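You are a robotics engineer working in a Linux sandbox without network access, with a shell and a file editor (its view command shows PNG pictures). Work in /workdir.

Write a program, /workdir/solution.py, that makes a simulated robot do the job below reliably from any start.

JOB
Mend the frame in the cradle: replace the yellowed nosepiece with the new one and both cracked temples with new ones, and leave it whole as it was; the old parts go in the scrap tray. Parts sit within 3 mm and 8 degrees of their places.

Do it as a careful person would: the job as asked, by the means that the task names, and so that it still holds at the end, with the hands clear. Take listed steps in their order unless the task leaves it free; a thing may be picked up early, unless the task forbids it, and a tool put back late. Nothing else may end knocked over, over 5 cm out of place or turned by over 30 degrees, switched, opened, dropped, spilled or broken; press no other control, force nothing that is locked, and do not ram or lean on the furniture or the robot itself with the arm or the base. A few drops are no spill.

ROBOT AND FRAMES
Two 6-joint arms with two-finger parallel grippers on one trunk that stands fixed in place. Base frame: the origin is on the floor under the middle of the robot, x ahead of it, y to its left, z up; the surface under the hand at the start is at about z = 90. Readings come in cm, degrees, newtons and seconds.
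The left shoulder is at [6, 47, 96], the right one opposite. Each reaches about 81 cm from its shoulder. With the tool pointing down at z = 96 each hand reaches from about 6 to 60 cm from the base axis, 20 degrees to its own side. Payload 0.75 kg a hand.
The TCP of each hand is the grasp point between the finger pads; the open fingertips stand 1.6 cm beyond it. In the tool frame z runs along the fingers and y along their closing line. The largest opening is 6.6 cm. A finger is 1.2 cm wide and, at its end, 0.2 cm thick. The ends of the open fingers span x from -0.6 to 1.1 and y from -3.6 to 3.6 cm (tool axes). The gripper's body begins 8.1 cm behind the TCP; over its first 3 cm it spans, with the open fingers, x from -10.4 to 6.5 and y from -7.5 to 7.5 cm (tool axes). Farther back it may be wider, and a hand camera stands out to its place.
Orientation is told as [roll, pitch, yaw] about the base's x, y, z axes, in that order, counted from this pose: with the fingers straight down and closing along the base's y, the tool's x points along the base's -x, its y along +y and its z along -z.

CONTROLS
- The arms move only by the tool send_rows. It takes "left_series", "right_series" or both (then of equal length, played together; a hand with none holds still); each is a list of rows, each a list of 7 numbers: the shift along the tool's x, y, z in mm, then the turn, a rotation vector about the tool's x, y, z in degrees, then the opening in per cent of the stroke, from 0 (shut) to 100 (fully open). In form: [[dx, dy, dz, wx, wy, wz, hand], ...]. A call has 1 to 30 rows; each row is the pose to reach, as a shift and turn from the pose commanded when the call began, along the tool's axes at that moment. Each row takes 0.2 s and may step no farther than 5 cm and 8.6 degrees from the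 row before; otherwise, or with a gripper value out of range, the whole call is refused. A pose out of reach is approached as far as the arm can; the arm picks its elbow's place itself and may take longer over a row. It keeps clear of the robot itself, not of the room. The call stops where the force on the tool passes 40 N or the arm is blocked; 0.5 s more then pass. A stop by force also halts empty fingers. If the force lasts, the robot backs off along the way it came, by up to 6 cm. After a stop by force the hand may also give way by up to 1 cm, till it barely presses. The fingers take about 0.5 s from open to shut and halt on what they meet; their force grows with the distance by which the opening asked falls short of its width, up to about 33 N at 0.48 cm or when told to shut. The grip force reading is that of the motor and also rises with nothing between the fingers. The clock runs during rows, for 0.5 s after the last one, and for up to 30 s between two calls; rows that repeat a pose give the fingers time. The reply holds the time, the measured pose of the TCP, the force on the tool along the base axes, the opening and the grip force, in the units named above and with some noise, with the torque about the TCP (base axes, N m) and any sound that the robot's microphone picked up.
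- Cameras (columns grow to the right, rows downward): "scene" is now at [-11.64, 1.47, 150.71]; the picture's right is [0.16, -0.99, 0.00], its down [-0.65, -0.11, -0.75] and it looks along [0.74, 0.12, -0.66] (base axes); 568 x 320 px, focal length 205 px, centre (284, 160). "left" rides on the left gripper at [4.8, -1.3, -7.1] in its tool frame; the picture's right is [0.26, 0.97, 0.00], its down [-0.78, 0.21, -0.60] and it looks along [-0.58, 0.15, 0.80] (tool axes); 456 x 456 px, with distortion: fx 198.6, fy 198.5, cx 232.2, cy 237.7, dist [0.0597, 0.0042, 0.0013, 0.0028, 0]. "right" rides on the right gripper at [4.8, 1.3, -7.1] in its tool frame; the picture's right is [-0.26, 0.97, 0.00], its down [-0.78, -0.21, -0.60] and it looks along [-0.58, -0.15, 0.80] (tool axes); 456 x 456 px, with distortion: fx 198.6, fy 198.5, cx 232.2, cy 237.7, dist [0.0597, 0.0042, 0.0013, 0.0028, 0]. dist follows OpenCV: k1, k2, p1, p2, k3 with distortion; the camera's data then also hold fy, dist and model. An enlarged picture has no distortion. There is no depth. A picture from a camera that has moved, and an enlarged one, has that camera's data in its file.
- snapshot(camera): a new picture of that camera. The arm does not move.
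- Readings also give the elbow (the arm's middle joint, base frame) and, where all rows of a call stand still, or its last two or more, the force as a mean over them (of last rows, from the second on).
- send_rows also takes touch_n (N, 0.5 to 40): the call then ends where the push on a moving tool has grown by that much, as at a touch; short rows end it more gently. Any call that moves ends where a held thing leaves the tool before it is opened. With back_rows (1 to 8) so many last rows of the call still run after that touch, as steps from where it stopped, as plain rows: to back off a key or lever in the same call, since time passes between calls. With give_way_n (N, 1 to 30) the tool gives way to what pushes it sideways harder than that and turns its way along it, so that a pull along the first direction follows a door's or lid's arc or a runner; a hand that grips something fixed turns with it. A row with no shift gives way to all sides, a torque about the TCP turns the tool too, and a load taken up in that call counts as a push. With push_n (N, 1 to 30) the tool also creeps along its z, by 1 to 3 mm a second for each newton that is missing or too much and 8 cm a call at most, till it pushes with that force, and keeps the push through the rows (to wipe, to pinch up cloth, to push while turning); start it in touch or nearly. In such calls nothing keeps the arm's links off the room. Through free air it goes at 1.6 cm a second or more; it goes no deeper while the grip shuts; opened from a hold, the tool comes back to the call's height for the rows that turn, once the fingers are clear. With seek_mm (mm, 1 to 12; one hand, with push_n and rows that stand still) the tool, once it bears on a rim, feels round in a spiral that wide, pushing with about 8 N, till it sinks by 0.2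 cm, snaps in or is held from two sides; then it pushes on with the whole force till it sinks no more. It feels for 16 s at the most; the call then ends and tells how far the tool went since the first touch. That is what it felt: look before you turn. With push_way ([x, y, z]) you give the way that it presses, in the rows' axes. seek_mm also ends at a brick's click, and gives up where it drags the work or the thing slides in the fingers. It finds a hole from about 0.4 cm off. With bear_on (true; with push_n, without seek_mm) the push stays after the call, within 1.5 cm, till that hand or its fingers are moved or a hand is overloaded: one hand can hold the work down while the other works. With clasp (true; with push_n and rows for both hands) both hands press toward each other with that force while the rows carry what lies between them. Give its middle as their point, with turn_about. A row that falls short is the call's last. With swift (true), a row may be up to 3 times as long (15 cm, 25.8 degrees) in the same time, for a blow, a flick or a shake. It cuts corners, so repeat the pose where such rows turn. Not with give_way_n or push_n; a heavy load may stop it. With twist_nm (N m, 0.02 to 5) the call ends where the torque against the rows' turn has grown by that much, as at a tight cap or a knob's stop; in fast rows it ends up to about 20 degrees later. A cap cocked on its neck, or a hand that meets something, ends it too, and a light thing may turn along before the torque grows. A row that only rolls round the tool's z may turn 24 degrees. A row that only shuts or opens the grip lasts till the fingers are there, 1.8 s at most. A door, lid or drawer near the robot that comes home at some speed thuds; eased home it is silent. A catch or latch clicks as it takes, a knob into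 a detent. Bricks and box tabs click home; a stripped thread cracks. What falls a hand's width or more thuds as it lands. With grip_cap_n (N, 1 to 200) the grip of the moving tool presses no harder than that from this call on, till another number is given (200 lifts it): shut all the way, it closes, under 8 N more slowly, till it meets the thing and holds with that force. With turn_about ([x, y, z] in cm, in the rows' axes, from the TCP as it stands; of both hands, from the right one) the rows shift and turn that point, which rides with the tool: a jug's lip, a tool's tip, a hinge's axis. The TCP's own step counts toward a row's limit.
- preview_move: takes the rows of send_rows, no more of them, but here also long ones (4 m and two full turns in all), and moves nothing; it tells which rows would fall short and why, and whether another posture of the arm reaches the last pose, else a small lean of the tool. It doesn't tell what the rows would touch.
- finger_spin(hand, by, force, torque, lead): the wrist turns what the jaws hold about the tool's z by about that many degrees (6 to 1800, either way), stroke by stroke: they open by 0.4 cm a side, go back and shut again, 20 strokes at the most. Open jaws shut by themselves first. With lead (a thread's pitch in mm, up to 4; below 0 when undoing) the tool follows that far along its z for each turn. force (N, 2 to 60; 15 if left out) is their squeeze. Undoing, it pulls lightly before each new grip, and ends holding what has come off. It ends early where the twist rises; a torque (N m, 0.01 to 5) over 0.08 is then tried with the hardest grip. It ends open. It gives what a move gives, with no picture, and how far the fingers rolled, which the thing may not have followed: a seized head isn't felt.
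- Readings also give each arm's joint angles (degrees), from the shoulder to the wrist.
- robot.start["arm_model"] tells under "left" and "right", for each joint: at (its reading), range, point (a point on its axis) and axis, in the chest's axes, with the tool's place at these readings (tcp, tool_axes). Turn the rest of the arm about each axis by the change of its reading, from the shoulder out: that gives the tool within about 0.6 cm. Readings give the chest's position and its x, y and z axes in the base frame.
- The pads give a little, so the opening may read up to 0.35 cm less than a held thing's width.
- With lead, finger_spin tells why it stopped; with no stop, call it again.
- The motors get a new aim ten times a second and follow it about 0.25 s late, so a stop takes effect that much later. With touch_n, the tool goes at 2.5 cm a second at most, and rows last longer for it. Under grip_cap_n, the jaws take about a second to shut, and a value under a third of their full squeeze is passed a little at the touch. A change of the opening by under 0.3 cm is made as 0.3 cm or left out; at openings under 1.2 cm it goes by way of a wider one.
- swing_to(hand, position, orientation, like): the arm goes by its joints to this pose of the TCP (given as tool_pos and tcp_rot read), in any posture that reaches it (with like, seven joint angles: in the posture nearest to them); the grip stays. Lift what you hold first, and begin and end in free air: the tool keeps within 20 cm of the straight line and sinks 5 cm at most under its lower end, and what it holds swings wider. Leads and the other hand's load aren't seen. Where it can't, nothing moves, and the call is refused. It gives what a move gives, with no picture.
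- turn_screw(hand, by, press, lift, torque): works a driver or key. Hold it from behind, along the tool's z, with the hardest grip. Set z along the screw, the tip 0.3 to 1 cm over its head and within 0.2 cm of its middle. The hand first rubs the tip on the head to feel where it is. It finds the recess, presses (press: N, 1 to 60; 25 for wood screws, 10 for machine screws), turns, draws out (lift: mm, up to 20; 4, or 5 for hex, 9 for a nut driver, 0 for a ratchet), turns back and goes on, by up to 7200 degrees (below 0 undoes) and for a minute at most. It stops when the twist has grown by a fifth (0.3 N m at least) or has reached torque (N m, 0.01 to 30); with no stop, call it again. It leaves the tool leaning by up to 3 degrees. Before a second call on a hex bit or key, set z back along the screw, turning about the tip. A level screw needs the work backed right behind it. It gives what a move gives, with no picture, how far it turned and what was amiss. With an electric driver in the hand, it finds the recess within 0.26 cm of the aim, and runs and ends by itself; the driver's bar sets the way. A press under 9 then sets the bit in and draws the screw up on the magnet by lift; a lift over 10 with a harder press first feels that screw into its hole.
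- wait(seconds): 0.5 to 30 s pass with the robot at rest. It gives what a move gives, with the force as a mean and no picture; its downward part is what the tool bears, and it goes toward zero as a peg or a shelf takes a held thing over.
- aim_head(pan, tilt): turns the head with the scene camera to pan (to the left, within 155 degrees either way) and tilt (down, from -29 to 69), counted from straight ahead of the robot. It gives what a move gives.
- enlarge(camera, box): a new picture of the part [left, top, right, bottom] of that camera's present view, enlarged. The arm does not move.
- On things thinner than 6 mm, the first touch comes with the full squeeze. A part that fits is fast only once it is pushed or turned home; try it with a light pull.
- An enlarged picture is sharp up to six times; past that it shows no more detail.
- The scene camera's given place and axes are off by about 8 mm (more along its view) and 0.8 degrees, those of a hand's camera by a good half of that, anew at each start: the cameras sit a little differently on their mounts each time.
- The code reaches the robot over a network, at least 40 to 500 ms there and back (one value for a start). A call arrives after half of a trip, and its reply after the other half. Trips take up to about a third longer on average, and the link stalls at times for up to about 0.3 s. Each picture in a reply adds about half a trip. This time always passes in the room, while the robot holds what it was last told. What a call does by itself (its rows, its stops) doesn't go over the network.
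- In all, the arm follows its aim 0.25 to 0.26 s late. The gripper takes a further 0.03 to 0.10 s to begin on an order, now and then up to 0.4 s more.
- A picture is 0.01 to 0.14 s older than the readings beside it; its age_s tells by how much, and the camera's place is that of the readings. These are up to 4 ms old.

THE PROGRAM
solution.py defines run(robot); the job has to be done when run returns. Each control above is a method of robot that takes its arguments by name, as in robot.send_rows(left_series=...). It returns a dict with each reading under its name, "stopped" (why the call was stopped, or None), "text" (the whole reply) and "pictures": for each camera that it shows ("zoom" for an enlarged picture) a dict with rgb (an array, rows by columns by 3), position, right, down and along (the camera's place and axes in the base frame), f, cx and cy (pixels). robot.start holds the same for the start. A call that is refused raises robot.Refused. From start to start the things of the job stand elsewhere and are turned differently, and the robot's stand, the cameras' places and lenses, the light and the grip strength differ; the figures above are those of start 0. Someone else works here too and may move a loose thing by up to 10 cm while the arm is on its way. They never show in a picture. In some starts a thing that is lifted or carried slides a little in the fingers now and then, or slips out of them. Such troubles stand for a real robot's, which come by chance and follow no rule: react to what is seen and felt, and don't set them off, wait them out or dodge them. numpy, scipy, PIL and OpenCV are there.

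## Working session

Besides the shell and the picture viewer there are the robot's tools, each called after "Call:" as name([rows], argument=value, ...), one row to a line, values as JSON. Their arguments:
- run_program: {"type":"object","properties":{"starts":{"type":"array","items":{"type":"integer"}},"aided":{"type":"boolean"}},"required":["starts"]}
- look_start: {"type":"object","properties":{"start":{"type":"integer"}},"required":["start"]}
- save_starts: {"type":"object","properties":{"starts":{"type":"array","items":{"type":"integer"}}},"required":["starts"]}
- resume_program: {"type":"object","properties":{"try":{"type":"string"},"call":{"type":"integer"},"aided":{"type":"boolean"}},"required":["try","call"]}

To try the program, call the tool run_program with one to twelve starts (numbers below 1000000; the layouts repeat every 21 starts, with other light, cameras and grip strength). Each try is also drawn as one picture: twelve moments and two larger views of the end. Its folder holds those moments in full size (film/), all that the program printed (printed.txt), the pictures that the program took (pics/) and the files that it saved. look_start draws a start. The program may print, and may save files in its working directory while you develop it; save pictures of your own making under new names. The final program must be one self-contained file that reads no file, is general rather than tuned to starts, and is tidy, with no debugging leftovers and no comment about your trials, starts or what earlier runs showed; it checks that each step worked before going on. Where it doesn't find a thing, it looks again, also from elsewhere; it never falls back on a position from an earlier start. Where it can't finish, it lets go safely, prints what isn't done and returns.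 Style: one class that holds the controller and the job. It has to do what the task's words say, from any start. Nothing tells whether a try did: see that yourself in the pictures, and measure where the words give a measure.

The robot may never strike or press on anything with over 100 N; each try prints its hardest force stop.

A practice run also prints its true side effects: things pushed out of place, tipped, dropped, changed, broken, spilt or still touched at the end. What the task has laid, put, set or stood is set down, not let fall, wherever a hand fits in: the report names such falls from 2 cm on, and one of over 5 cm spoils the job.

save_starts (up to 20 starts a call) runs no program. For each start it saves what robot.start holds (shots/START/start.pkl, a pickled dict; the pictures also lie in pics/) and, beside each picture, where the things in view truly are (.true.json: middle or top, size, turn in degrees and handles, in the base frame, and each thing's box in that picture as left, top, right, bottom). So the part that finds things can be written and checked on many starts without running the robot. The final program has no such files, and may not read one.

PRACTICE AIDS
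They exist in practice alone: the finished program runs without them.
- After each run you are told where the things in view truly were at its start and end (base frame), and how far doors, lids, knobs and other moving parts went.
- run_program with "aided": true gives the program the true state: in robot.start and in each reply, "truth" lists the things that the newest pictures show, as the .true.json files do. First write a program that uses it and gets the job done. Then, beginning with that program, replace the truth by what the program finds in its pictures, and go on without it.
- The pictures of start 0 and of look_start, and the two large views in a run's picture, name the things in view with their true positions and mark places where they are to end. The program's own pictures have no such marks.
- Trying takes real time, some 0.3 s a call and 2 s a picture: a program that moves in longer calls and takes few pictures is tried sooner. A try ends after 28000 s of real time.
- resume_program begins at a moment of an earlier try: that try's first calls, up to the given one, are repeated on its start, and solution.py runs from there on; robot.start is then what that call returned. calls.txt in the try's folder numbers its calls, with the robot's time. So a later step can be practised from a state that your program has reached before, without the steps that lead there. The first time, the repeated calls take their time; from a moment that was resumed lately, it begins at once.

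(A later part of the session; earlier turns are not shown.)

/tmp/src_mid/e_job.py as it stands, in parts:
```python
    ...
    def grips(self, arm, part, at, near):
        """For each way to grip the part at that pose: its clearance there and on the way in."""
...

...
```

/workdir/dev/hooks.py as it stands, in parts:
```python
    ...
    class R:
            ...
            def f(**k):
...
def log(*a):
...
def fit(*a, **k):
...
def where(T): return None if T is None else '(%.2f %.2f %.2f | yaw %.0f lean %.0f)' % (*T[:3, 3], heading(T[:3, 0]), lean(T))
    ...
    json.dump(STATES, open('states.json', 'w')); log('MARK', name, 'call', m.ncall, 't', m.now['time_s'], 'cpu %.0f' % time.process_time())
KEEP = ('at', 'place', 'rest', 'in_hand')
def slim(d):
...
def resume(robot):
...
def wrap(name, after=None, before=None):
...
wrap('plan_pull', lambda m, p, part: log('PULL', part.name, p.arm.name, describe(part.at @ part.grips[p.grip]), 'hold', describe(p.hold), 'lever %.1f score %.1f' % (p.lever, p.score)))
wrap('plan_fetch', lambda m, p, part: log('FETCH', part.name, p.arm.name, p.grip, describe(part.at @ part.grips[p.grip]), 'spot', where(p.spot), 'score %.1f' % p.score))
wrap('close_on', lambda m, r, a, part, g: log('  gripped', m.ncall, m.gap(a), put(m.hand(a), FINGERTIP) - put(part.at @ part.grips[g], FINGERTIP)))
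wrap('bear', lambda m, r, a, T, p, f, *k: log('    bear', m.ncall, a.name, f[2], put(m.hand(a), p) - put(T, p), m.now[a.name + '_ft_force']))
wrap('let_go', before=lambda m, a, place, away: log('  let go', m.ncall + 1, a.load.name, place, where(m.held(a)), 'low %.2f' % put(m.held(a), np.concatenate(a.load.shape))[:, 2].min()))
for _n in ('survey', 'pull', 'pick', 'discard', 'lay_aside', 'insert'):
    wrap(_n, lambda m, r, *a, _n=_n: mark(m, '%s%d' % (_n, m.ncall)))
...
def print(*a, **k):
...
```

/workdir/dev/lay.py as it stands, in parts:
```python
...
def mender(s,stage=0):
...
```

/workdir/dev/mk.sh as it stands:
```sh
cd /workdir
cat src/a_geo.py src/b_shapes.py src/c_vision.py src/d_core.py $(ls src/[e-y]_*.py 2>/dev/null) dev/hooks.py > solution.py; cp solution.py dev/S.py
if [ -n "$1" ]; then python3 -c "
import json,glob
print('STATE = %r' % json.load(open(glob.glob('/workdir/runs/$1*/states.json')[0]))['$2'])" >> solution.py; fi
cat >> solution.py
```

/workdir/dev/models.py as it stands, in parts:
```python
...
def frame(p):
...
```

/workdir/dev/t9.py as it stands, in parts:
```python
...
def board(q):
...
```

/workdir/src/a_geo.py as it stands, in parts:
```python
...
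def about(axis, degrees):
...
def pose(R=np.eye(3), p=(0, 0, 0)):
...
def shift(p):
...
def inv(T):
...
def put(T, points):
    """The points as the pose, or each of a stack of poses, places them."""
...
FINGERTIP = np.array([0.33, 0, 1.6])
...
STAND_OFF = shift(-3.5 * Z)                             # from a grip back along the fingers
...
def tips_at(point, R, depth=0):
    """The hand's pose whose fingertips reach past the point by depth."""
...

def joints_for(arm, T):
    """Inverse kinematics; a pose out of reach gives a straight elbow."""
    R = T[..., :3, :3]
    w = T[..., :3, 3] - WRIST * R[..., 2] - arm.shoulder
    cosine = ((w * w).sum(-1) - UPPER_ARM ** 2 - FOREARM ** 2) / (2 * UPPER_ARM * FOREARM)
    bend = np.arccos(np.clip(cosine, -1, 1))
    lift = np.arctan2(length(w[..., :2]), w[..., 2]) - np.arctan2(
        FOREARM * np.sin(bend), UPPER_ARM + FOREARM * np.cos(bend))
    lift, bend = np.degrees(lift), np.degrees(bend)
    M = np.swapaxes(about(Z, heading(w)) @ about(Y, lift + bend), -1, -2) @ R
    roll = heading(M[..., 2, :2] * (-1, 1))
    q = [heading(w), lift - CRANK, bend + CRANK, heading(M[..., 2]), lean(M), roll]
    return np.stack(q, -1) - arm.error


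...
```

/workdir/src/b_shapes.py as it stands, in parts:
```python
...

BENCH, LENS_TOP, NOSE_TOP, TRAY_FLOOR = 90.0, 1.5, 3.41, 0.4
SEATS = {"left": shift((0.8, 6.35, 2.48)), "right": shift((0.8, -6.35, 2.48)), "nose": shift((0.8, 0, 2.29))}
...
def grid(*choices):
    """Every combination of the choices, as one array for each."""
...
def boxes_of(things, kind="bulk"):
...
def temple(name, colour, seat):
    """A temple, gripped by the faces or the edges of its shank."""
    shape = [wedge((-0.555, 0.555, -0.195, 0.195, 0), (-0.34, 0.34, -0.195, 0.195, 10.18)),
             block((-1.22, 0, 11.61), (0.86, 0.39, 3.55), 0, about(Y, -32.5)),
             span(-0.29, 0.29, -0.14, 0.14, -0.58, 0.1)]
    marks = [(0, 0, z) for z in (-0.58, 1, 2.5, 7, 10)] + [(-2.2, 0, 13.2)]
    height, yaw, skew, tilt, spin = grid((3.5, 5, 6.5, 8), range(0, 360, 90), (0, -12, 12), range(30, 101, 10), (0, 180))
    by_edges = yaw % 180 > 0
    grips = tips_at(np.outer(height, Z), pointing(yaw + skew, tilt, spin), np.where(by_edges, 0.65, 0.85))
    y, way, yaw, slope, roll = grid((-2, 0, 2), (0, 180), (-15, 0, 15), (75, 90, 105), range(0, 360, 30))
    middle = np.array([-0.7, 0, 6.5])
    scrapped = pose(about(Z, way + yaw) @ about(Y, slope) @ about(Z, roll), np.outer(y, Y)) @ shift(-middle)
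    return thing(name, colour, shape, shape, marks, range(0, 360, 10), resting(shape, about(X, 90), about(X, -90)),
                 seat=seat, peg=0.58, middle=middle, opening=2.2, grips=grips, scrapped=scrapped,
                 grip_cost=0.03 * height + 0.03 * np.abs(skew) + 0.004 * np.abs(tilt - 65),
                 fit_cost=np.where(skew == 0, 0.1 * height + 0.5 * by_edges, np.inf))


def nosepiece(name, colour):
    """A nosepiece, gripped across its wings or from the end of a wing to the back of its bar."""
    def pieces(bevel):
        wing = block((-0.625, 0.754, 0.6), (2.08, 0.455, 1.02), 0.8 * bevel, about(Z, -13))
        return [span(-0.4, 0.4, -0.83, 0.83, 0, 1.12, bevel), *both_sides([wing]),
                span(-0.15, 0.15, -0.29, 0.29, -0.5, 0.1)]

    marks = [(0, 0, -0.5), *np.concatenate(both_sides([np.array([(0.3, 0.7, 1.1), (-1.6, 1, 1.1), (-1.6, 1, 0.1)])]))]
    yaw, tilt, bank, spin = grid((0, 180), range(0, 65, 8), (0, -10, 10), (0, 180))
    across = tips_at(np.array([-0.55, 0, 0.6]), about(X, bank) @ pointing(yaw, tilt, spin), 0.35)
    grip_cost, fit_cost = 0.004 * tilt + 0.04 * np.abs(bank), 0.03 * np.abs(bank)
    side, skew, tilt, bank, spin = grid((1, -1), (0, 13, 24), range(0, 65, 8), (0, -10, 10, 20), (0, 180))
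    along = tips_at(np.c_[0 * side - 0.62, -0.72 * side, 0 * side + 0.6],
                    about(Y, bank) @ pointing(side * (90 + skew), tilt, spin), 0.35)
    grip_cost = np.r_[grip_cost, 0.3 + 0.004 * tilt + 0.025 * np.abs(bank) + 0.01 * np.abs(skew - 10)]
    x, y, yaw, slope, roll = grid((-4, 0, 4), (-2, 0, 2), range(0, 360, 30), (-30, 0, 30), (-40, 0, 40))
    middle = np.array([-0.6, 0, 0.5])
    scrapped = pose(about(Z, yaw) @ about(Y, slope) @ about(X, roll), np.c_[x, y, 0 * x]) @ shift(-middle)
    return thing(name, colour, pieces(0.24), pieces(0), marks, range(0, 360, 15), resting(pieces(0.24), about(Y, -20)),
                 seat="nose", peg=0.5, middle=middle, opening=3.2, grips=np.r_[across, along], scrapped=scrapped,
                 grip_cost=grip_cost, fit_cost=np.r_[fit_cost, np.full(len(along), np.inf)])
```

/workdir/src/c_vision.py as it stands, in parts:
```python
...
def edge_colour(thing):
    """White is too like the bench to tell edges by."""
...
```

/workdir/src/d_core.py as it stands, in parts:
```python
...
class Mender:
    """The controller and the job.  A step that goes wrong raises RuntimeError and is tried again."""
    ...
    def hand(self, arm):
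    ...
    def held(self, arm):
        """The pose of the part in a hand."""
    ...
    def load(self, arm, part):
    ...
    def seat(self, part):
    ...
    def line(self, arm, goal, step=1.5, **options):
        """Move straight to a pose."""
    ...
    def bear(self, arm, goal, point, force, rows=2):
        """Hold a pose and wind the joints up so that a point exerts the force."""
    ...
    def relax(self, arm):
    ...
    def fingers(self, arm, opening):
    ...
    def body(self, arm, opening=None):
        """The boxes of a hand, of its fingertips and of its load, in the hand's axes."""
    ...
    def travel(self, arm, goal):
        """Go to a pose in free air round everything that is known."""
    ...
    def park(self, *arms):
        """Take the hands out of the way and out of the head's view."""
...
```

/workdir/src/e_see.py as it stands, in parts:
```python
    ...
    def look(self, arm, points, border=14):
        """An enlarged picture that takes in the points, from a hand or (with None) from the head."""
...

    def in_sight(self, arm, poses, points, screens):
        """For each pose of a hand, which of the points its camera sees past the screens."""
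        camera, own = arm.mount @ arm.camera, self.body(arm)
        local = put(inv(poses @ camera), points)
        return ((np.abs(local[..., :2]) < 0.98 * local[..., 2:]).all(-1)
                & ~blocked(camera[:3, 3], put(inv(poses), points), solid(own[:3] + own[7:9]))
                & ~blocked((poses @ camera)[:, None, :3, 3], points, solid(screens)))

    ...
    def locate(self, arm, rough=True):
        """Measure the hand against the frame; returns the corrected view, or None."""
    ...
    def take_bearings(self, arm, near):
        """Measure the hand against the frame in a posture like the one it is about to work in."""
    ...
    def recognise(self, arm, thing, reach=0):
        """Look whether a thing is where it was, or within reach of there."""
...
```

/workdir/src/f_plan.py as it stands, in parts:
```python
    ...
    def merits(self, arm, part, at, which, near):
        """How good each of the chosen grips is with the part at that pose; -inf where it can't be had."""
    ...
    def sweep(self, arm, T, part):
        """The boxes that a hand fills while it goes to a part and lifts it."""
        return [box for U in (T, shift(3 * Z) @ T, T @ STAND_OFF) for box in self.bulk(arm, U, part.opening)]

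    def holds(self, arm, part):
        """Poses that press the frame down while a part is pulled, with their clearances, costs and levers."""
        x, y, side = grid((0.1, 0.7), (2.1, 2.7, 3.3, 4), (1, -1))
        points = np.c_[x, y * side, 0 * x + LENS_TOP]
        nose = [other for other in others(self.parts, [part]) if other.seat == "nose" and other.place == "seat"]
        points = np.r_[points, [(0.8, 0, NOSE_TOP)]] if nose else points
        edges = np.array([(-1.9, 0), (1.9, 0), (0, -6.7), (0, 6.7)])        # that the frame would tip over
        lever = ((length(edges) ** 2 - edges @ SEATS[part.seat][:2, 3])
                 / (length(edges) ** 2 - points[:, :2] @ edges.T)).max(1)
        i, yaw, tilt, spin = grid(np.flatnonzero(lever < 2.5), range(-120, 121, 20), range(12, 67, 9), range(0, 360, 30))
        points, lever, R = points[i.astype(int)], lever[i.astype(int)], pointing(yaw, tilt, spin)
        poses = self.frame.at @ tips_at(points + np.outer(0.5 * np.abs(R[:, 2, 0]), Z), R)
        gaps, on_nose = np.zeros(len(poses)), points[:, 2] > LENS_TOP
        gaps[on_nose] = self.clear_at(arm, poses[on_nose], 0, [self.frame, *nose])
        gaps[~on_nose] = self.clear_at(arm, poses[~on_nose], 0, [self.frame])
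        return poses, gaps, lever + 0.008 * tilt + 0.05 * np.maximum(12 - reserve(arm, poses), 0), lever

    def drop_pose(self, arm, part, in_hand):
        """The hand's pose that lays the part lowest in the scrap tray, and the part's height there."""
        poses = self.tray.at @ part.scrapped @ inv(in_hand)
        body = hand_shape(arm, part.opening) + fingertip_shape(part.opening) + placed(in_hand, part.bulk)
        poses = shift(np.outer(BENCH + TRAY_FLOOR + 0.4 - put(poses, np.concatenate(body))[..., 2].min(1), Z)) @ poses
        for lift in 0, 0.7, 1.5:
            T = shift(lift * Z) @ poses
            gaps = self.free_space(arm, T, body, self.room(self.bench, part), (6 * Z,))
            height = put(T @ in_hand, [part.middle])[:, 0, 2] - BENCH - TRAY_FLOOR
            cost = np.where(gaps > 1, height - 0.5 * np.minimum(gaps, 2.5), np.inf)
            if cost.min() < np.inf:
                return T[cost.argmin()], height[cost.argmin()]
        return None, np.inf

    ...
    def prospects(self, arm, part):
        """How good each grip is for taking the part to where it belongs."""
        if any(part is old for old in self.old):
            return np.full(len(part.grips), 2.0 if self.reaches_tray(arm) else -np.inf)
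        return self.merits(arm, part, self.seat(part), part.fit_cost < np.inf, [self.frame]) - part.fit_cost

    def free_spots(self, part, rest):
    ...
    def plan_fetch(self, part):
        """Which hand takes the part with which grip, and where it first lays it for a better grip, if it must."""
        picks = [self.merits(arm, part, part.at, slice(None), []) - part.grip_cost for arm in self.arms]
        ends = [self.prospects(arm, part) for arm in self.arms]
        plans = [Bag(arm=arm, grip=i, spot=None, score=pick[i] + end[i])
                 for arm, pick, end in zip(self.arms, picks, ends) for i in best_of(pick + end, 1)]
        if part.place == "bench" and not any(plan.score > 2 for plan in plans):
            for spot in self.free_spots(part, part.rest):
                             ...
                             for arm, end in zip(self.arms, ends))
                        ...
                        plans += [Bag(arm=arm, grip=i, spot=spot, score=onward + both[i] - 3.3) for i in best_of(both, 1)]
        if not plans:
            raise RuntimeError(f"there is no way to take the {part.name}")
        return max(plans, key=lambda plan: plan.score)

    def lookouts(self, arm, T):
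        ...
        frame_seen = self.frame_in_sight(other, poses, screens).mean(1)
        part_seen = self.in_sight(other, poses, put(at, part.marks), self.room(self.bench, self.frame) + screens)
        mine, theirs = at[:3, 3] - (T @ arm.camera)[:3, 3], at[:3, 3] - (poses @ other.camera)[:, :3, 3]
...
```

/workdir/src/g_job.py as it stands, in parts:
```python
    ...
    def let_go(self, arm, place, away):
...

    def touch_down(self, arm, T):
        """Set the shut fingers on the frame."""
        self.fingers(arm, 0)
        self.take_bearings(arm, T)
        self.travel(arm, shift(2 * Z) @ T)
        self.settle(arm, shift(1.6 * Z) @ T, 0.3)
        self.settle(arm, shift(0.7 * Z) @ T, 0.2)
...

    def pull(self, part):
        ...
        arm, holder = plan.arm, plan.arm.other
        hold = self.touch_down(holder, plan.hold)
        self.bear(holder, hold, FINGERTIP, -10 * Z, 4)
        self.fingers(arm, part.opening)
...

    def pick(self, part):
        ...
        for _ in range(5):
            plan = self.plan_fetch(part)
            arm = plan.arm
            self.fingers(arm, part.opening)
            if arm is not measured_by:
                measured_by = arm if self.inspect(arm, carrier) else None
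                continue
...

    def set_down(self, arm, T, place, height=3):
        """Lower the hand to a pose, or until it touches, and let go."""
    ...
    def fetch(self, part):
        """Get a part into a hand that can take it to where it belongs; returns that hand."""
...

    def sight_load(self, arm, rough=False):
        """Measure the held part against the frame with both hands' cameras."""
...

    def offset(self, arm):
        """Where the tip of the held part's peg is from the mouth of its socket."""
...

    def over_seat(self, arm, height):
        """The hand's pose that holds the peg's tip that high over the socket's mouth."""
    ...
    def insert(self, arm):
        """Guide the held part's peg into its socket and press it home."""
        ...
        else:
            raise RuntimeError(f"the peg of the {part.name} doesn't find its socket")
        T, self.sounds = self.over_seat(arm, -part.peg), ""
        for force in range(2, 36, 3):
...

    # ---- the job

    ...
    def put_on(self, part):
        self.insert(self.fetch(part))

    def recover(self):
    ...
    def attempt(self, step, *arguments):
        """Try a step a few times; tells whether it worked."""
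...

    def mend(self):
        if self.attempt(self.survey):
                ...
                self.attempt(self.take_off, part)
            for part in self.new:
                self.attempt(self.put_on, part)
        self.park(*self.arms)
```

```bash
cd /workdir
python3 - <<'E'
s=open('src/f_plan.py').read()
s=s.replace('''        if not plans:
            raise RuntimeError(f"there is no way to take the {part.name}")
        return max(plans, key=lambda plan: plan.score)
''','''        return max(plans, key=lambda plan: plan.score, default=Bag(score=-np.inf))

    def ease(self, first, second):
        """How well two spare parts can be fitted in this order."""
        score = self.plan_fetch(first).score
        stood, first.at = first.at, self.seat(first)
        score = min(score, self.plan_fetch(second).score)
        first.at = stood
        return score
''')
open('src/f_plan.py','w').write(s)
s=open('src/g_job.py').read()
s=s.replace('''            plan = self.plan_fetch(part)
            arm = plan.arm
''','''            plan = self.plan_fetch(part)
            if plan.score == -np.inf:
                raise RuntimeError(f"there is no way to take the {part.name}")
            arm = plan.arm
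''')
s=s.replace('''            for part in self.new:
                self.attempt(self.put_on, part)
''','''            nose, right, left = self.new
            self.attempt(self.put_on, nose)
            for part in (left, right) if self.ease(left, right) > self.ease(right, left) + 0.5 else (right, left):
                self.attempt(self.put_on, part)
''')
open('src/g_job.py','w').write(s)
s=open('dev/hooks.py').read()
s=s.replace("wrap('plan_fetch', lambda m, p, part: log(","wrap('plan_fetch', lambda m, p, part: p.score > -99 and log(")
open('dev/hooks.py','w').write(s)
E
bash dev/mk.sh <<'E'
def test(robot):
    Mender(robot).mend()
E
cat > dev/p2.py <<'E'
from lay import *
for s in map(int,sys.argv[1:]):
    m=mender(s,3); n,r,l=m.new; n.at=m.seat(n)
    if m.board.at is not None: print(s,'%.1f %.1f'%(m.ease(r,l),m.ease(l,r)),end=' | ')
E
cd dev; python3 p2.py $(seq 0 19)
```

```text
0 3.1 3.1 | 1 3.1 3.1 | 2 3.1 3.1 | 3 3.1 3.1 | 4 3.1 3.1 | 5 3.1 3.1 | 6 3.1 3.1 | 7 3.0 3.1 | 8 -inf 2.8 | 9 3.1 3.1 | 10 3.1 3.1 | 11 3.1 3.1 | 12 3.0 3.1 | 13 3.0 3.0 | 15 3.0 3.1 | 16 3.0 3.1 | 18 3.1 3.1 | 19 3.1 3.0 | 
```

Call:
run_program(starts=[0])

```text
start 0: the program ran to its end; ended at 723 s after 449 calls; force stops 3, the hardest at 66 N; side effects: mend right on the floor; mend nose on the floor; picture: runs/023_start0/film.png
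truly, at the start (base frame, cm): glasses front middle [40.0, -1.0, 91.8], turned -90.0 degrees; new nosepiece middle [49.3, -25.4, 90.6], turned 81.0 degrees; new temple middle [39.6, -15.2, 97.9], turned -103.0 degrees; new temple middle [38.5, -19.9, 97.9], turned -103.0 degrees; cracked temple middle [39.9, 5.4, 98.9], turned -90.0 degrees; cracked temple middle [39.9, -7.3, 98.9], turned -90.0 degrees; scrap tray top [39.5, 17.5, 90.4], turned -90.0 degrees; spares board middle [35.6, -16.8, 91.7], turned -103.0 degrees; scrap tray middle [39.5, 17.5, 91.7], turned -90.0 degrees; blue round glasses left temple middle [55.4, -14.5, 92.9], turned to 0.0 degrees (shut 85.0, open 0.0); optical screwdriver middle [54.7, 17.4, 90.5], turned -84.0 degrees; glasses middle [62.0, -22.0, 92.5], turned 0.0 degrees; job tray middle [62.0, -14.0, 92.1], turned 0.0 degrees; right bench top drawer middle [41.6, -2.0, 77.3], slid to -0.0 (shut 0.0, open 29.0); black glasses case lid middle [57.0, 36.0, 94.6], turned to -0.0 degrees (shut 0.0, open 105.0); blue round glasses right temple middle [68.6, -14.5, 92.9], turned to 0.0 degrees (shut 85.0, open 0.0)
truly, at the end (base frame, cm): glasses front middle [40.0, -0.9, 91.8], turned -91.0 degrees; new temple middle [40.0, 5.4, 98.9], turned -91.0 degrees; new temple middle [51.2, -37.6, 0.2], turned 35.0 degrees; cracked temple middle [39.9, 17.9, 90.6], turned -121.0 degrees; cracked temple middle [39.4, 17.5, 91.1], turned -115.0 degrees; scrap tray top [39.5, 17.5, 90.4], turned -90.0 degrees; spares board middle [35.5, -16.9, 91.7], turned -104.0 degrees; scrap tray middle [39.5, 17.5, 91.7], turned -90.0 degrees; black glasses case lid middle [57.0, 36.0, 94.6], turned to -0.0 degrees (shut 0.0, open 105.0); glasses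 case middle [57.0, 36.0, 91.4], turned -90.0 degrees; glasses middle [54.0, 57.4, 92.1], turned -84.0 degrees
truly, parts that move: blue round glasses left temple turns from 85 (shut) to 0 (open) degrees: 0 at the start, 0 to 0 on the way, 0 at the end; right bench top drawer slides from 0 (shut) to 290 (open) mm: -0 at the start, -0 to -0 on the way, -0 at the end; black glasses case lid turns from 0 (shut) to 105 (open) degrees: -0 at the start, -0 to -0 on the way, -0 at the end; blue round glasses right temple turns from 85 (shut) to 0 (open) degrees: 0 at the start, 0 to 0 on the way, 0 at the end; right bench third drawer slides from 0 (shut) to 290 (open) mm: 0 at the start, 0 to 0 on the way, 0 at the end; nose pad pliers arm turns from 0 (shut) to 25 (open) degrees: -0 at the start, -0 to -0 on the way, -0 at the end; frame warmer mode dial turns from 0 (shut) to 100 (open) degrees: 0 at the start, 0 to 0 on the way, 0 at the end
the new nosepiece didn't snap home
the new nosepiece isn't seen well in the hand
the new nosepiece isn't seen well in the hand
the new nosepiece isn't seen well in the hand
the new right temple isn't seen well in the hand
the new right temple isn't seen well in the hand
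the new right temple isn't seen well in the hand
the new right temple isn't seen well in the hand
```

```bash
cd /workdir/runs/023_start0; grep -v '^    bear\|locate.*True\|travel' log.txt | cut -c1-175 | head -100
```

```text
  calibrate left (0.93, 148) [-0.5  -0.03 -0.02] [ 0.09  0.08 -0.06]
  calibrate right (1.0, 133) [-0.37 -0.2   1.  ] [-0.02  0.13  0.08]
  note 9 frame True 0.64 183 (41.43 -0.88 90.00 | yaw -0 lean 1)
  note 11 spares board True 0.76 127 (36.71 -16.91 90.00 | yaw -14 lean 1)
  note 13 scrap tray True 0.95 180 (41.03 17.90 90.00 | yaw -1 lean 1)
  note 17 new nosepiece True 0.97 31 (50.26 -25.82 90.52 | yaw 170 lean 20)
MARK survey24 call 24 t 40.1 cpu 2
PULL cracked left temple left (42.2 4.9 95.7 | -90 60 1) hold (42.2 -0.9 93.8 | 19 58 -0) lever 1.9 score 1.5
   >> 33 stopped in row 4 (right hand): the force on the tool changed by as much as was asked; the commanded pose now lies on the row's line, as far along as the tool got
  locate 37 left False (0.47, 221) [0. 0. 0.]
  gripped 43 0.85 [ 0.1  -0.1  -0.05]
   >> 49 heard: pop
MARK pull52 call 52 t 86.0 cpu 5
  note 55 scrap tray True 0.82 106 (41.03 17.93 90.00 | yaw -1 lean 1)
  let go 58 cracked left temple tray (47.27 15.57 91.64 | yaw -105 lean 91) low 91.19
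MARK discard59 call 59 t 105.9 cpu 6
PULL cracked right temple left (42.0 -7.8 98.8 | -90 70 1) hold (41.5 -4.2 91.9 | 19 58 -0) lever 1.4 score 0.9
   >> 67 stopped in row 6 (right hand): the force on the tool changed by as much as was asked; the commanded pose now lies on the row's line, as far along as the tool got
  gripped 75 0.72 [ 0.04 -0.12  0.03]
   >> 79 heard: pop
MARK pull82 call 82 t 151.7 cpu 10
  note 85 scrap tray True 0.84 152 (41.03 17.94 90.00 | yaw -1 lean 2)
  let go 88 cracked right temple tray (34.90 20.36 91.38 | yaw 74 lean 88) low 91.18
MARK discard89 call 89 t 171.8 cpu 10
PULL yellowed nosepiece left (41.5 -0.4 92.6 | -102 40 1) hold (42.1 -4.2 91.7 | 39 40 -61) lever 2.0 score 0.9
   >> 96 stopped in row 6 (right hand): the force on the tool changed by as much as was asked; the commanded pose now lies on the row's line, as far along as the tool got
  gripped 104 2.09 [0.07 0.04 0.09]
   >> 112 heard: pop
   >> 112 stopped in row 2 (right hand): the force on the tool passed its limit at 66 N (the readings are from after the stop); the commanded pose is now the measured one
MARK pull115 call 115 t 217.6 cpu 15
  note 119 scrap tray True 0.88 156 (41.02 17.94 90.00 | yaw -1 lean 2)
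   >> 121 stopped in row 8 (left hand): the force on the tool changed by as much as was asked; the commanded pose now lies on the row's line, as far along as the tool got
  let go 122 yellowed nosepiece tray (40.49 17.54 91.65 | yaw 178 lean 41) low 91.07
MARK discard123 call 123 t 239.0 cpu 15
  note 125 new nosepiece True 0.94 31 (50.25 -25.87 90.52 | yaw 174 lean 20)
FETCH new nosepiece right 82 (51.0 -26.0 90.6 | -41 15 -39) spot (33.89 -5.67 90.52 | yaw -60 lean 20) score 1.6
  note 128 new nosepiece True 0.80 133 (50.06 -25.31 90.50 | yaw 171 lean 20)
FETCH new nosepiece right 76 (50.8 -25.5 90.5 | -74 10 -69) spot (33.89 -5.67 90.52 | yaw -60 lean 20) score 1.7
  note 130 new nosepiece True 0.71 189 (49.83 -25.38 90.45 | yaw 171 lean 19)
  gripped 133 1.74 [-0.08 -0.15 -0.11]
MARK pick134 call 134 t 268.0 cpu 22
   >> 138 stopped in row 5 (right hand): the force on the tool changed by as much as was asked; the commanded pose now lies on the row's line, as far along as the tool got
  let go 139 new nosepiece bench (33.94 -5.68 90.37 | yaw -60 lean 20) low 89.85
MARK lay_aside140 call 140 t 283.6 cpu 23
  note 142 new nosepiece True 0.98 49 (34.02 -5.59 90.52 | yaw -63 lean 20)
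FETCH new nosepiece right 6 (33.8 -5.1 90.6 | -63 28 -0) spot None score 3.9
  note 144 new nosepiece True 0.72 153 (34.36 -5.48 90.44 | yaw -63 lean 21)
FETCH new nosepiece right 7 (34.1 -5.0 90.5 | -61 29 -179) spot None score 3.8
  note 146 new nosepiece True 0.72 210 (34.36 -5.55 90.45 | yaw -63 lean 21)
  gripped 151 1.78 [-0.12  0.   -0.1 ]
MARK pick152 call 152 t 306.6 cpu 23
  sight 161 True (0.52, 169) before [ 0.15 -0.09  2.38] now [ 0.26 -0.15  2.45] [-2.8 -0.5 -1.3]
  sight 166 True (0.62, 229) before [-0.16 -0.02  1.49] now [-0.26  0.03  1.4 ] [ 0.4 -0.5  0.3]
  sight 171 True (0.63, 240) before [0.01 0.07 0.82] now [0.12 0.08 0.91] [ 2.   0.3 -0.5]
  sight 176 True (0.6, 228) before [ 0.07 -0.1   0.3 ] now [-0.   -0.04  0.32] [-0.4 -0.  -0.1]
  sight 181 True (0.6, 228) before [-0.08  0.   -0.28] now [-0.   -0.02 -0.27] [ 2.  -0.5 -0.5]
   >> 192 stopped in row 2 (right hand): the force on the tool passed its limit at 40 N (the readings are from after the stop); the commanded pose is now the measured one
   >> 193 stopped in row 3 (right hand): the force on the tool passed its limit at 43 N (the readings are from after the stop); the commanded pose is now the measured one
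!! the new nosepiece didn't snap home
  sight 208 False (0.27, 89) before [-0.02 -0.1   2.63] now [-0.01 -0.1   2.62] [0.2 0.2 0.1]
  sight 214 False (0.34, 113) before [ 0.   -0.13  2.79] now [ 0.02 -0.12  2.79] [0.3 0.  0.1]
  sight 219 False (0.32, 105) before [ 0.03 -0.13  2.82] now [ 0.02 -0.13  2.81] [0.3 0.  0.1]
  sight 224 False (0.32, 108) before [ 0.01 -0.04  1.06] now [ 0.04 -0.05  1.07] [-0.3 -0.  -0.1]
!! the new nosepiece isn't seen well in the hand
  sight 237 False (0.28, 104) before [0.12 0.13 2.51] now [0.13 0.15 2.51] [ 0.2 -0.4 -0.3]
  sight 243 False (0.39, 129) before [0.22 0.13 2.41] now [0.23 0.12 2.4 ] [ 0.2 -0.4 -0.3]
  sight 248 True (0.4, 131) before [0.24 0.12 2.39] now [0.15 0.05 2.46] [ 1.6  0.6 -0.7]
  sight 253 False (0.31, 100) before [-0.11  0.02  1.75] now [-0.1  -0.    1.77] [0.1 0.3 0.1]
!! the new nosepiece isn't seen well in the hand
  sight 266 True (0.41, 133) before [0.   0.08 2.56] now [0.16 0.06 2.9 ] [1.3 2.2 0.6]
  sight 271 False (0.39, 116) before [-0.08  0.02  1.58] now [-0.08 -0.    1.51] [ 0.2  0.2 -0.1]
!! the new nosepiece isn't seen well in the hand
FETCH new left temple right 198 (42.2 -15.8 96.3 | -14 61 -0) spot None score 3.1
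FETCH new right temple right 198 (41.1 -20.5 96.3 | -14 61 -0) spot None score 3.3
FETCH new right temple right 198 (41.1 -20.5 96.3 | -14 61 -0) spot None score 3.1
FETCH new left temple right 198 (42.2 -15.8 96.3 | -14 61 -0) spot None score 3.3
  note 275 spares board True 0.78 124 (36.71 -16.91 90.00 | yaw -14 lean 1)
FETCH new right temple right 198 (41.1 -20.5 96.3 | -14 61 -0) spot None score 3.1
   >> 276 heard: thud, thud
  note 278 spares board True 0.94 179 (37.35 -16.61 89.99 | yaw -14 lean 1)
FETCH new right temple right 198 (41.8 -20.2 96.2 | -13 61 1) spot None score 3.1
  note 281 new right temple True 0.80 157 (40.98 -19.90 91.84 | yaw -14 lean 1)
  gripped 285 0.31 [-0.01 -0.05 -0.  ]
MARK pick286 call 286 t 513.2 cpu 39
  locate 293 right False (0.0, 0) [0. 0. 0.]
  locate 294 right False (0.0, 0) [0. 0. 0.]
  sight 294 False (0.0, 0) before [0.1  0.05 2.49] now [0.1  0.05 2.49] [ 0.8  0.3 -0.5]
  locate 298 right False (0.0, 0) [0. 0. 0.]
  locate 299 right False (0.0, 0) [0. 0. 0.]
  sight 299 False (0.0, 0) before [0.1  0.04 2.52] now [0.1  0.04 2.52] [ 0.8  0.3 -0.5]
  locate 303 right False (0.0, 0) [0. 0. 0.]
  locate 304 right False (0.0, 0) [0. 0. 0.]
  sight 304 False (0.0, 0) before [0.1  0.01 2.56] now [0.1  0.01 2.56] [ 0.8  0.3 -0.5]
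  locate 308 right False (0.96, 27) [0. 0. 0.]
  locate 309 right False (1.0, 29) [0. 0. 0.]
  sight 309 False (1.0, 29) before [-0.05  0.06  1.43] now [-0.05  0.06  1.43] [-0.2 -0.2  0.2]
!! the new right temple isn't seen well in the hand
  locate 321 right False (0.0, 0) [0. 0. 0.]
  locate 322 right False (0.0, 0) [0. 0. 0.]
  sight 322 False (0.0, 0) before [ 0.24 -0.15  2.54] now [ 0.24 -0.15  2.54] [0.3 0.  0. ]
```

```bash
cd /workdir/runs/023_start0; awk '/gripped 104/,/MARK pull115/' log.txt | cut -c1-150; awk '/sight 181/,/didn.t snap/' log.txt | cut -c1-150; python3 ../../dev/mont.py /workdir/dev/m.png 2 0.85 sight161.png sight176.png sight181.png sight208.png
```

```text
  gripped 104 2.09 [0.07 0.04 0.09]
    bear 105 right -12.882352941176471 [-0.03 -0.04 -0.03] [1.0, 2.3, 16.0]
    bear 106 left 4.0 [-0.    0.01 -0.  ] [-1.1, 0.8, -7.7]
    bear 107 right -16.823529411764703 [-0.05 -0.03 -0.02] [-2.2, -2.7, 19.0]
    bear 108 left 6.0 [-0.01  0.02 -0.  ] [-4.9, 3.9, -10.8]
    bear 109 right -20.764705882352942 [-0.06  0.02 -0.04] [-1.9, -1.9, 24.4]
    bear 110 left 8.0 [ 0.01  0.03 -0.01] [8.0, -6.5, -6.2]
    bear 111 right -24.705882352941174 [-0.06  0.01 -0.06] [-3.2, -3.0, 27.5]
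   >> 112 heard: pop
   >> 112 stopped in row 2 (right hand): the force on the tool passed its limit at 66 N (the readings are from after the stop); the commanded pose is 
    bear 112 left 10.0 [ 0.4  -0.11  1.31] [-1.3, 1.5, 1.3]
    bear 114 right 0.0 [0.38 1.56 4.57] [-1.2, 1.6, -4.6]
MARK pull115 call 115 t 217.6 cpu 15
  sight 181 True (0.6, 228) before [-0.08  0.   -0.28] now [-0.   -0.02 -0.27] [ 2.  -0.5 -0.5]
    bear 182 right -2.0 [-0.02 -0.04  0.25] [-7.7, -12.9, -3.4]
    bear 183 right -5.0 [-0.03 -0.02  0.21] [-7.8, -12.2, 1.9]
    bear 184 right -8.0 [0.   0.03 0.09] [2.2, 3.0, 10.6]
    bear 185 right -11.0 [-0.05  0.03 -0.02] [-5.7, -8.1, 9.5]
    bear 186 right -14.0 [-0.04  0.02 -0.17] [3.0, 6.4, 18.0]
    bear 187 right -17.0 [-0.04  0.02 -0.22] [2.9, 6.0, 21.3]
    bear 188 right -20.0 [-0.03 -0.02 -0.31] [-4.9, -7.3, 17.6]
    bear 189 right -23.0 [-0.02  0.02 -0.4 ] [-6.7, -10.9, 21.1]
    bear 190 right -26.0 [ 0.05 -0.   -0.55] [-2.2, -5.4, 23.3]
    bear 191 right -29.0 [ 0.06 -0.01 -0.56] [1.6, 1.4, 30.8]
   >> 192 stopped in row 2 (right hand): the force on the tool passed its limit at 40 N (the readings are from after the stop); the commanded pose is 
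    bear 192 right -32.0 [ 0.17 -0.01 -0.35] [4.7, 7.0, 5.8]
   >> 193 stopped in row 3 (right hand): the force on the tool passed its limit at 43 N (the readings are from after the stop); the commanded pose is 
    bear 193 right -35.0 [ 0.22 -0.03 -0.4 ] [3.5, 5.5, 4.3]
    bear 194 right 0.0 [0.01 0.01 0.02] [4.1, 6.2, 4.5]
!! the new nosepiece didn't snap home
```

View /workdir/dev/m.png

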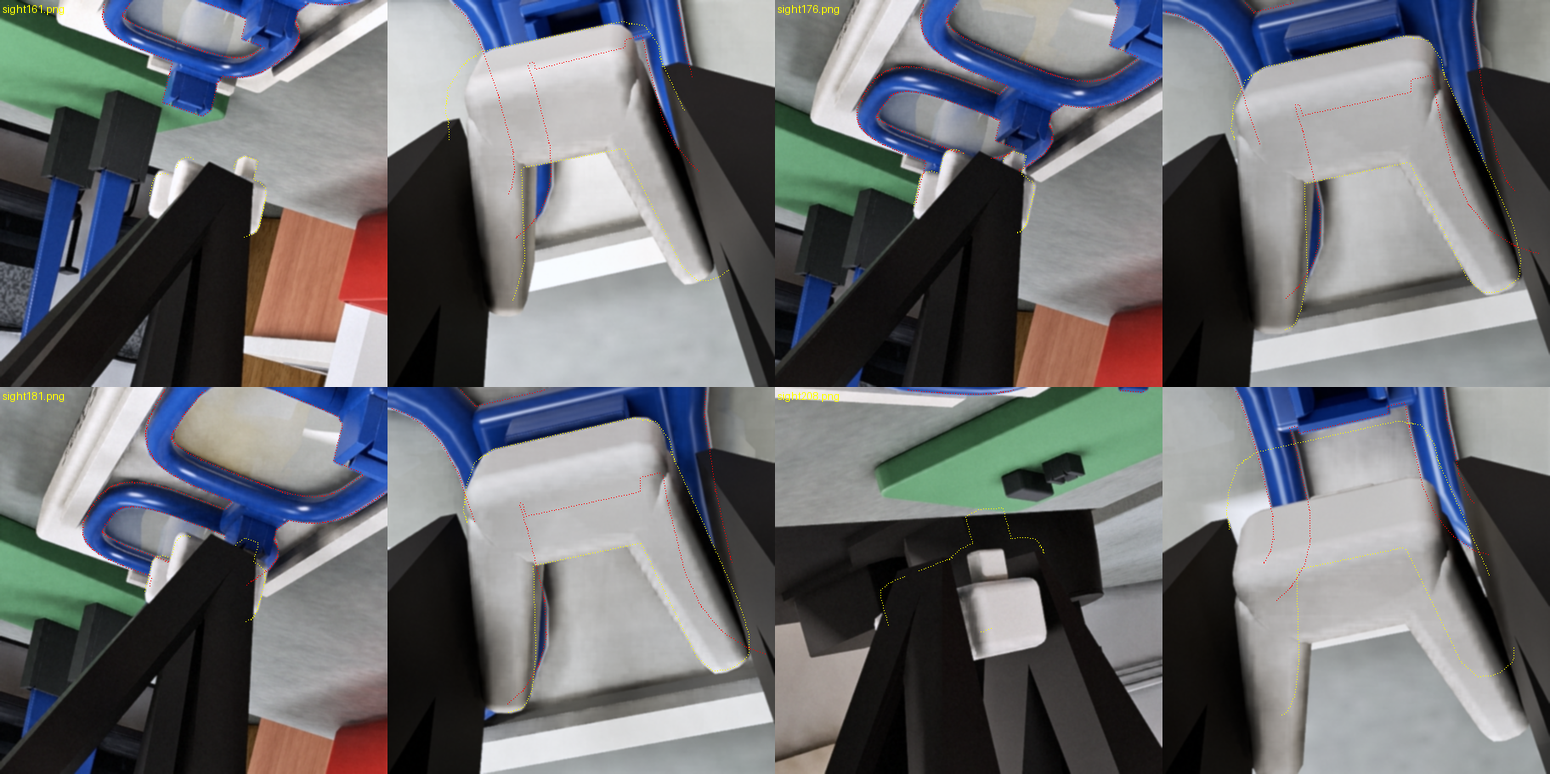

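```bash
cd /workdir; grep -n "marks" /tmp/src_old/b_shapes.py | cut -c1-200
python3 - <<'E'
s=open('src/b_shapes.py').read()
s=s.replace('''seat=seat, peg=0.58, middle=middle, opening=2.2,''','''seat=seat, peg=0.58, top=None, near_peg=np.array(marks[:3]), middle=middle, opening=2.2,''')
s=s.replace('''seat="nose", peg=0.5, middle=middle, opening=3.2,''','''seat="nose", peg=0.5, top=1.12, near_peg=np.array(marks), middle=middle, opening=3.2,''')
s=s.replace('BENCH, LENS_TOP, NOSE_TOP, TRAY_FLOOR = 90.0, 1.5, 3.41, 0.4','BENCH, LENS_TOP, TRAY_FLOOR = 90.0, 1.5, 0.4')
open('src/b_shapes.py','w').write(s)

s=open('src/a_geo.py').read()
s=s.replace('''def joints_for(arm, T):''','''def tips_on(point, R):
    """The hand's pose whose shut fingertips stand on the point with their lowest corner."""
    return pose(R, point) @ shift(np.multiply.outer(np.clip(3 * R[..., 2, 0], -0.45, 0.45), X) - FINGERTIP)


def joints_for(arm, T):''')
open('src/a_geo.py','w').write(s)

s=open('src/f_plan.py').read()
s=s.replace('''        points = np.r_[points, [(0.8, 0, NOSE_TOP)]] if nose else points
''','''        points = np.array([*points, *(put(SEATS["nose"], other.top * Z) for other in nose)])
''')
s=s.replace('''        poses = self.frame.at @ tips_at(points + np.outer(0.5 * np.abs(R[:, 2, 0]), Z), R)
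''','''        poses = self.frame.at @ tips_on(points, R)
''')
s=s.replace('''        return [box for U in (T, shift(3 * Z) @ T, T @ STAND_OFF) for box''','''        return [box for U in (T, shift(3 * Z) @ T, shift(6 * Z) @ T, T @ STAND_OFF) for box''')
s=s.replace('''        return self.merits(arm, part, self.seat(part), part.fit_cost < np.inf, [self.frame]) - part.fit_cost
''','''        merit = self.merits(arm, part, self.seat(part), part.fit_cost < np.inf, [self.frame]) - part.fit_cost
        good = merit > -np.inf
        poses, points = self.seat(part) @ part.grips[good], put(self.frame.at, self.frame.marks)
        shown = np.min([self.in_sight(arm, shift(up * Z) @ poses, points, boxes_of([self.clutter, *self.parts]), 1).mean(1)
                        for up in (0, 3)], 0)
        merit[good] -= np.where(shown > 0.2, 2 * np.maximum(0.6 - shown, 0), np.inf)
        return merit
''')
s=s.replace('''self.in_sight(other, poses, put(at, part.marks), self.room''','''self.in_sight(other, poses, put(at, part.near_peg), self.room''')
s=s.replace('''    def drop_pose(self, arm, part, in_hand):
        """The hand's pose that lays the part lowest in the scrap tray, and the part's height there."""
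        poses = self.tray.at @ part.scrapped @ inv(in_hand)
''','''    def drop_pose(self, arm, part, in_hand, floor=None):
        """The hand's pose that lays the part lowest on a floor, or in the scrap tray, and its height there."""
        floor = self.tray.at @ shift(TRAY_FLOOR * Z) if floor is None else floor
        poses = floor @ part.scrapped @ inv(in_hand)
''')
s=s.replace('BENCH + TRAY_FLOOR + 0.4 - put','floor[2, 3] + 0.4 - put').replace('[:, 0, 2] - BENCH - TRAY_FLOOR','[:, 0, 2] - floor[2, 3]')
open('src/f_plan.py','w').write(s)

s=open('src/e_see.py').read()
s=s.replace('''    def in_sight(self, arm, poses, points, screens):''','''    def in_sight(self, arm, poses, points, screens, opening=None):''')
s=s.replace('camera, own = arm.mount @ arm.camera, self.body(arm)','camera, own = arm.mount @ arm.camera, self.body(arm, opening)')
open('src/e_see.py','w').write(s)

s=open('src/g_job.py').read()
s=s.replace('''    def touch_down(self, arm, T):
        """Set the shut fingers on the frame."""
        self.fingers(arm, 0)
        self.take_bearings(arm, T)
        self.travel(arm, shift(2 * Z) @ T)
''','''    def touch_down(self, arm, T):
        """Set the shut fingers on something from above."""
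        self.travel(arm, shift(2 * Z) @ T)
''')
s=s.replace('''        hold = self.touch_down(holder, plan.hold)
''','''        self.fingers(holder, 0)
        self.take_bearings(holder, plan.hold)
        hold = self.touch_down(holder, plan.hold)
''')
i=s.index('    def sight_load'); j=s.index('    def offset')
s=s[:i]+'''    def sight_load(self, arm):
        """Measure the held part, which may have slid in the fingers, against the frame with both cameras."""
        part, views = arm.load, []
        for eye in self.arms:
            whole = self.locate(eye, rough=False) or self.locate(eye)
            if whole is None:
                return False
            views.append(self.look(eye, put(self.held(arm), part.near_peg), 14))
            views[-1].T, views[-1].hide = whole.T, whole.hide + boxes_of(self.parts)
        self.views = views

        def measure(x, z, pivot):
            T = self.hand(arm) @ shift(FINGERTIP + (x, 0, z)) @ pose(about(Y, pivot)) @ shift(-FINGERTIP) @ part.in_hand
            spread = (0.3, 0.3, 0.3, 3, 3, 2)
            seen = fit(part.shape[:-1], T, views, edge_colour(part), spread, (30, 20, 12, 8, 5), pivot=0 * Z)
            return fit(part.shape, seen.T, views, None, spread, (5, 4, 3), prior=T, pivot=0 * Z)

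        seen = measure(0, 0, 0)
        if seen.share < 0.55:
            slides = grid((-0.35, 0, 0.35), (-0.7, -0.35, 0, 0.35), (-14, 0, 14)).T
            seen = max((measure(*slid) for slid in slides), key=lambda seen: seen.share)
        if seen.share > 0.45:
            part.in_hand = inv(self.hand(arm)) @ seen.T
        return seen.share > 0.45

'''+s[j:]
i=s.index('        T, self.sounds = self.over_seat(arm, -part.peg), ""'); j=s.index('    # ---- the job')
s=s[:i]+'''        home = self.push_home(arm, self.over_seat(arm, -part.peg), part.in_hand[:3, 3], 6 if part.top else 30)
        if not home and not part.top:
            raise RuntimeError(f"the {part.name} didn't snap home")
        self.let_go(arm, "seat" if home else "socket", self.hand(arm) @ STAND_OFF)
        part.at, part.fitter = self.seat(part), arm

    def push_home(self, arm, T, point, most):
        """Press down ever harder until the peg snaps in; tells whether it did."""
        self.sounds = ""
        for force in range(3, most + 1, 3):
            if not self.bear(arm, T, point, -force * Z) or "snap" in self.sounds:
                break
        self.relax(arm)
        return "snap" in self.sounds

    def press(self, part):
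        """Press a part that sits loose in its socket home with the shut fingertips."""
        arm, top = part.fitter, put(self.seat(part), (part.top + 0.15) * Z)
        T = tips_on(top, (self.seat(part) @ inv(part.in_hand))[:3, :3])
        self.travel(arm, shift(2.5 * Z) @ T)
        self.fingers(arm, 0)
        self.locate(arm)
        T = self.touch_down(arm, T)
        home = self.push_home(arm, T, put(inv(T), top), 30)
        self.line(arm, shift(2.5 * Z) @ T, free=False)
        if not home:
            part.place = "socket" if self.recognise(arm.other, part) else "bench"
            raise RuntimeError(f"the {part.name} didn't snap home")
        part.place = "seat"

'''+s[j:]
s=s.replace('''        self.insert(self.fetch(part))
''','''        if part.place != "socket":
            self.insert(self.fetch(part))
        if part.place == "socket":
            self.press(part)

    def empty_hands(self):
        """Lay what is still held on a free patch of the bench."""
        for arm in self.arms:
            if arm.load:
                self.park(arm.other)
                floors = self.frame.at @ pose(about(Z, 90), np.c_[grid((-8, 8), (0, -6, 6), (0,)).T])
                T = min((self.drop_pose(arm, arm.load, arm.load.in_hand, floor) for floor in floors),
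                        key=lambda drop: drop[1])[0]
                if T is None:
                    raise RuntimeError(f"there is no place to lay the {arm.load.name}")
                self.travel(arm, shift(6 * Z) @ T)
                self.set_down(arm, T, "bench", 6)
''')
i=s.index('    def mend(self)')
s=s[:i]+'''    def steps(self):
        """The job's steps; a new part is put on only where the old one has come off."""
        for part in self.old:
            yield self.take_off, part
        nose, right, left = self.new
        for part in (nose,):
            yield self.put_on, part
        for part in (left, right) if self.ease(left, right) > self.ease(right, left) + 0.5 else (right, left):
            yield self.put_on, part

    def mend(self):
        if self.attempt(self.survey):
            for step, part in self.steps():
                if not self.attempt(step, part):
                    break
        self.attempt(self.empty_hands)
        self.attempt(self.park, *self.arms)
'''
open('src/g_job.py','w').write(s)
s=open('dev/hooks.py').read()
s=s.replace("'lay_aside', 'insert')","'lay_aside', 'insert', 'press')").replace("KEEP = ('at', 'place', 'rest', 'in_hand')","KEEP = ('at', 'place', 'rest', 'in_hand')")
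s=s.replace("log('    bear', m.ncall, a.name, f[2],","log('    bear', m.ncall, a.name, round(f[2]),")
open('dev/hooks.py','w').write(s)
E
bash dev/mk.sh 023 pick152 <<'E'
def test(robot):
    m=resume(robot); nose,right,left=m.new
    for p in m.new: m.put_on(p)
    m.park(*m.arms)
E
cd dev; python3 p1.py 0 2 6 8 12 19 | cut -c1-170
```

```text
60:               middle=middle, lying=lying, peg=0.58, colour='blue', marks=np.array([(0, 0, z) for z in (-0.6, 1, 2.5, 7, 10)] + [(-2.2, 0, 13.2)]))
76:               middle=middle, lying=lying, peg=0.5, colour=None, marks=np.array([(0, 0, -0.5), (0.3, 0.7, 1.1), (0.3, -0.7, 1.1), (-1.6, 1, 1.1), (-1.6, -1, 1.1), (-1.6, 1, 0.1), (-1.6, -1, 0.1)]))
-- 0 [40. -1.]
   new nosepiece right 75 (49.1 -25.3 90.6 | 56 10 -111) spot (32.98 -5.00 90.52 | yaw 0 lean 20) 2.2 seat (40.1 -1.1 92.6 | -159 26 -157) res -16 3s
   new nosepiece right 7 (32.4 -5.0 90.6 | 0 28 180) spot None 4.0 seat (40.3 -1.0 92.5 | 0 8 180) res 16 3s
   new right temple right 199 (40.2 -20.3 96.2 | -13 60 180) spot None 2.3 seat (41.5 -7.3 97.1 | 0 60 180) res 45 0s
   new left temple right 199 (41.2 -15.6 96.2 | -13 60 180) spot None 2.8 seat (41.5 5.3 97.1 | 0 60 180) res 21 0s
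-- 2 [40. 19.]
   new right temple left 199 (46.9 -1.9 96.2 | 8 60 180) spot None 2.6 seat (41.5 12.7 97.1 | 0 60 180) res 42 0s
   new left temple left 577 (45.9 2.8 98.9 | 8 30 180) spot None 2.4 seat (41.2 25.4 99.7 | 0 30 180) res 42 0s
-- 6 [45. 19.]
   new nosepiece left 0 (35.5 17.6 90.6 | 58 20 0) spot None 4.0 seat (45.2 19.0 92.5 | 0 0 0) res 39 0s
   new right temple left 199 (46.5 0.7 96.2 | 6 60 180) spot None 2.5 seat (46.5 12.7 97.1 | 0 60 180) res 37 0s
   new left temple left 577 (45.6 5.4 98.9 | 6 30 180) spot None 2.4 seat (46.2 25.4 99.7 | 0 30 180) res 36 0s
-- 8 [40.  9.]
   new nosepiece left 67 (47.6 13.3 90.5 | -44 4 0) spot None 3.5 seat (40.2 9.0 92.6 | 180 16 180) res 17 0s
   new right temple right 199 (44.8 -12.1 96.2 | 11 60 180) spot None 2.3 seat (41.5 2.7 97.1 | 0 60 180) res 27 0sTraceback (most recent call last):
  File "/workdir/dev/p1.py", line 10, in <module>
    pl=m.plan_fetch(p); print('  ',p.name,pl.arm.name,pl.grip,describe(p.at@p.grips[pl.grip]),'spot',where(pl.spot),'%.1f'%pl.score,'seat',describe(m.seat(p)@p.grips[pl.grip]),'res %.0f'%reserve(pl.arm,m.seat(p)@p.grips[pl.grip]),'%.0fs'%(time.time()-t))
                                          ^^^^^^
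AttributeError: 'types.SimpleNamespace' object has no attribute 'arm'
```

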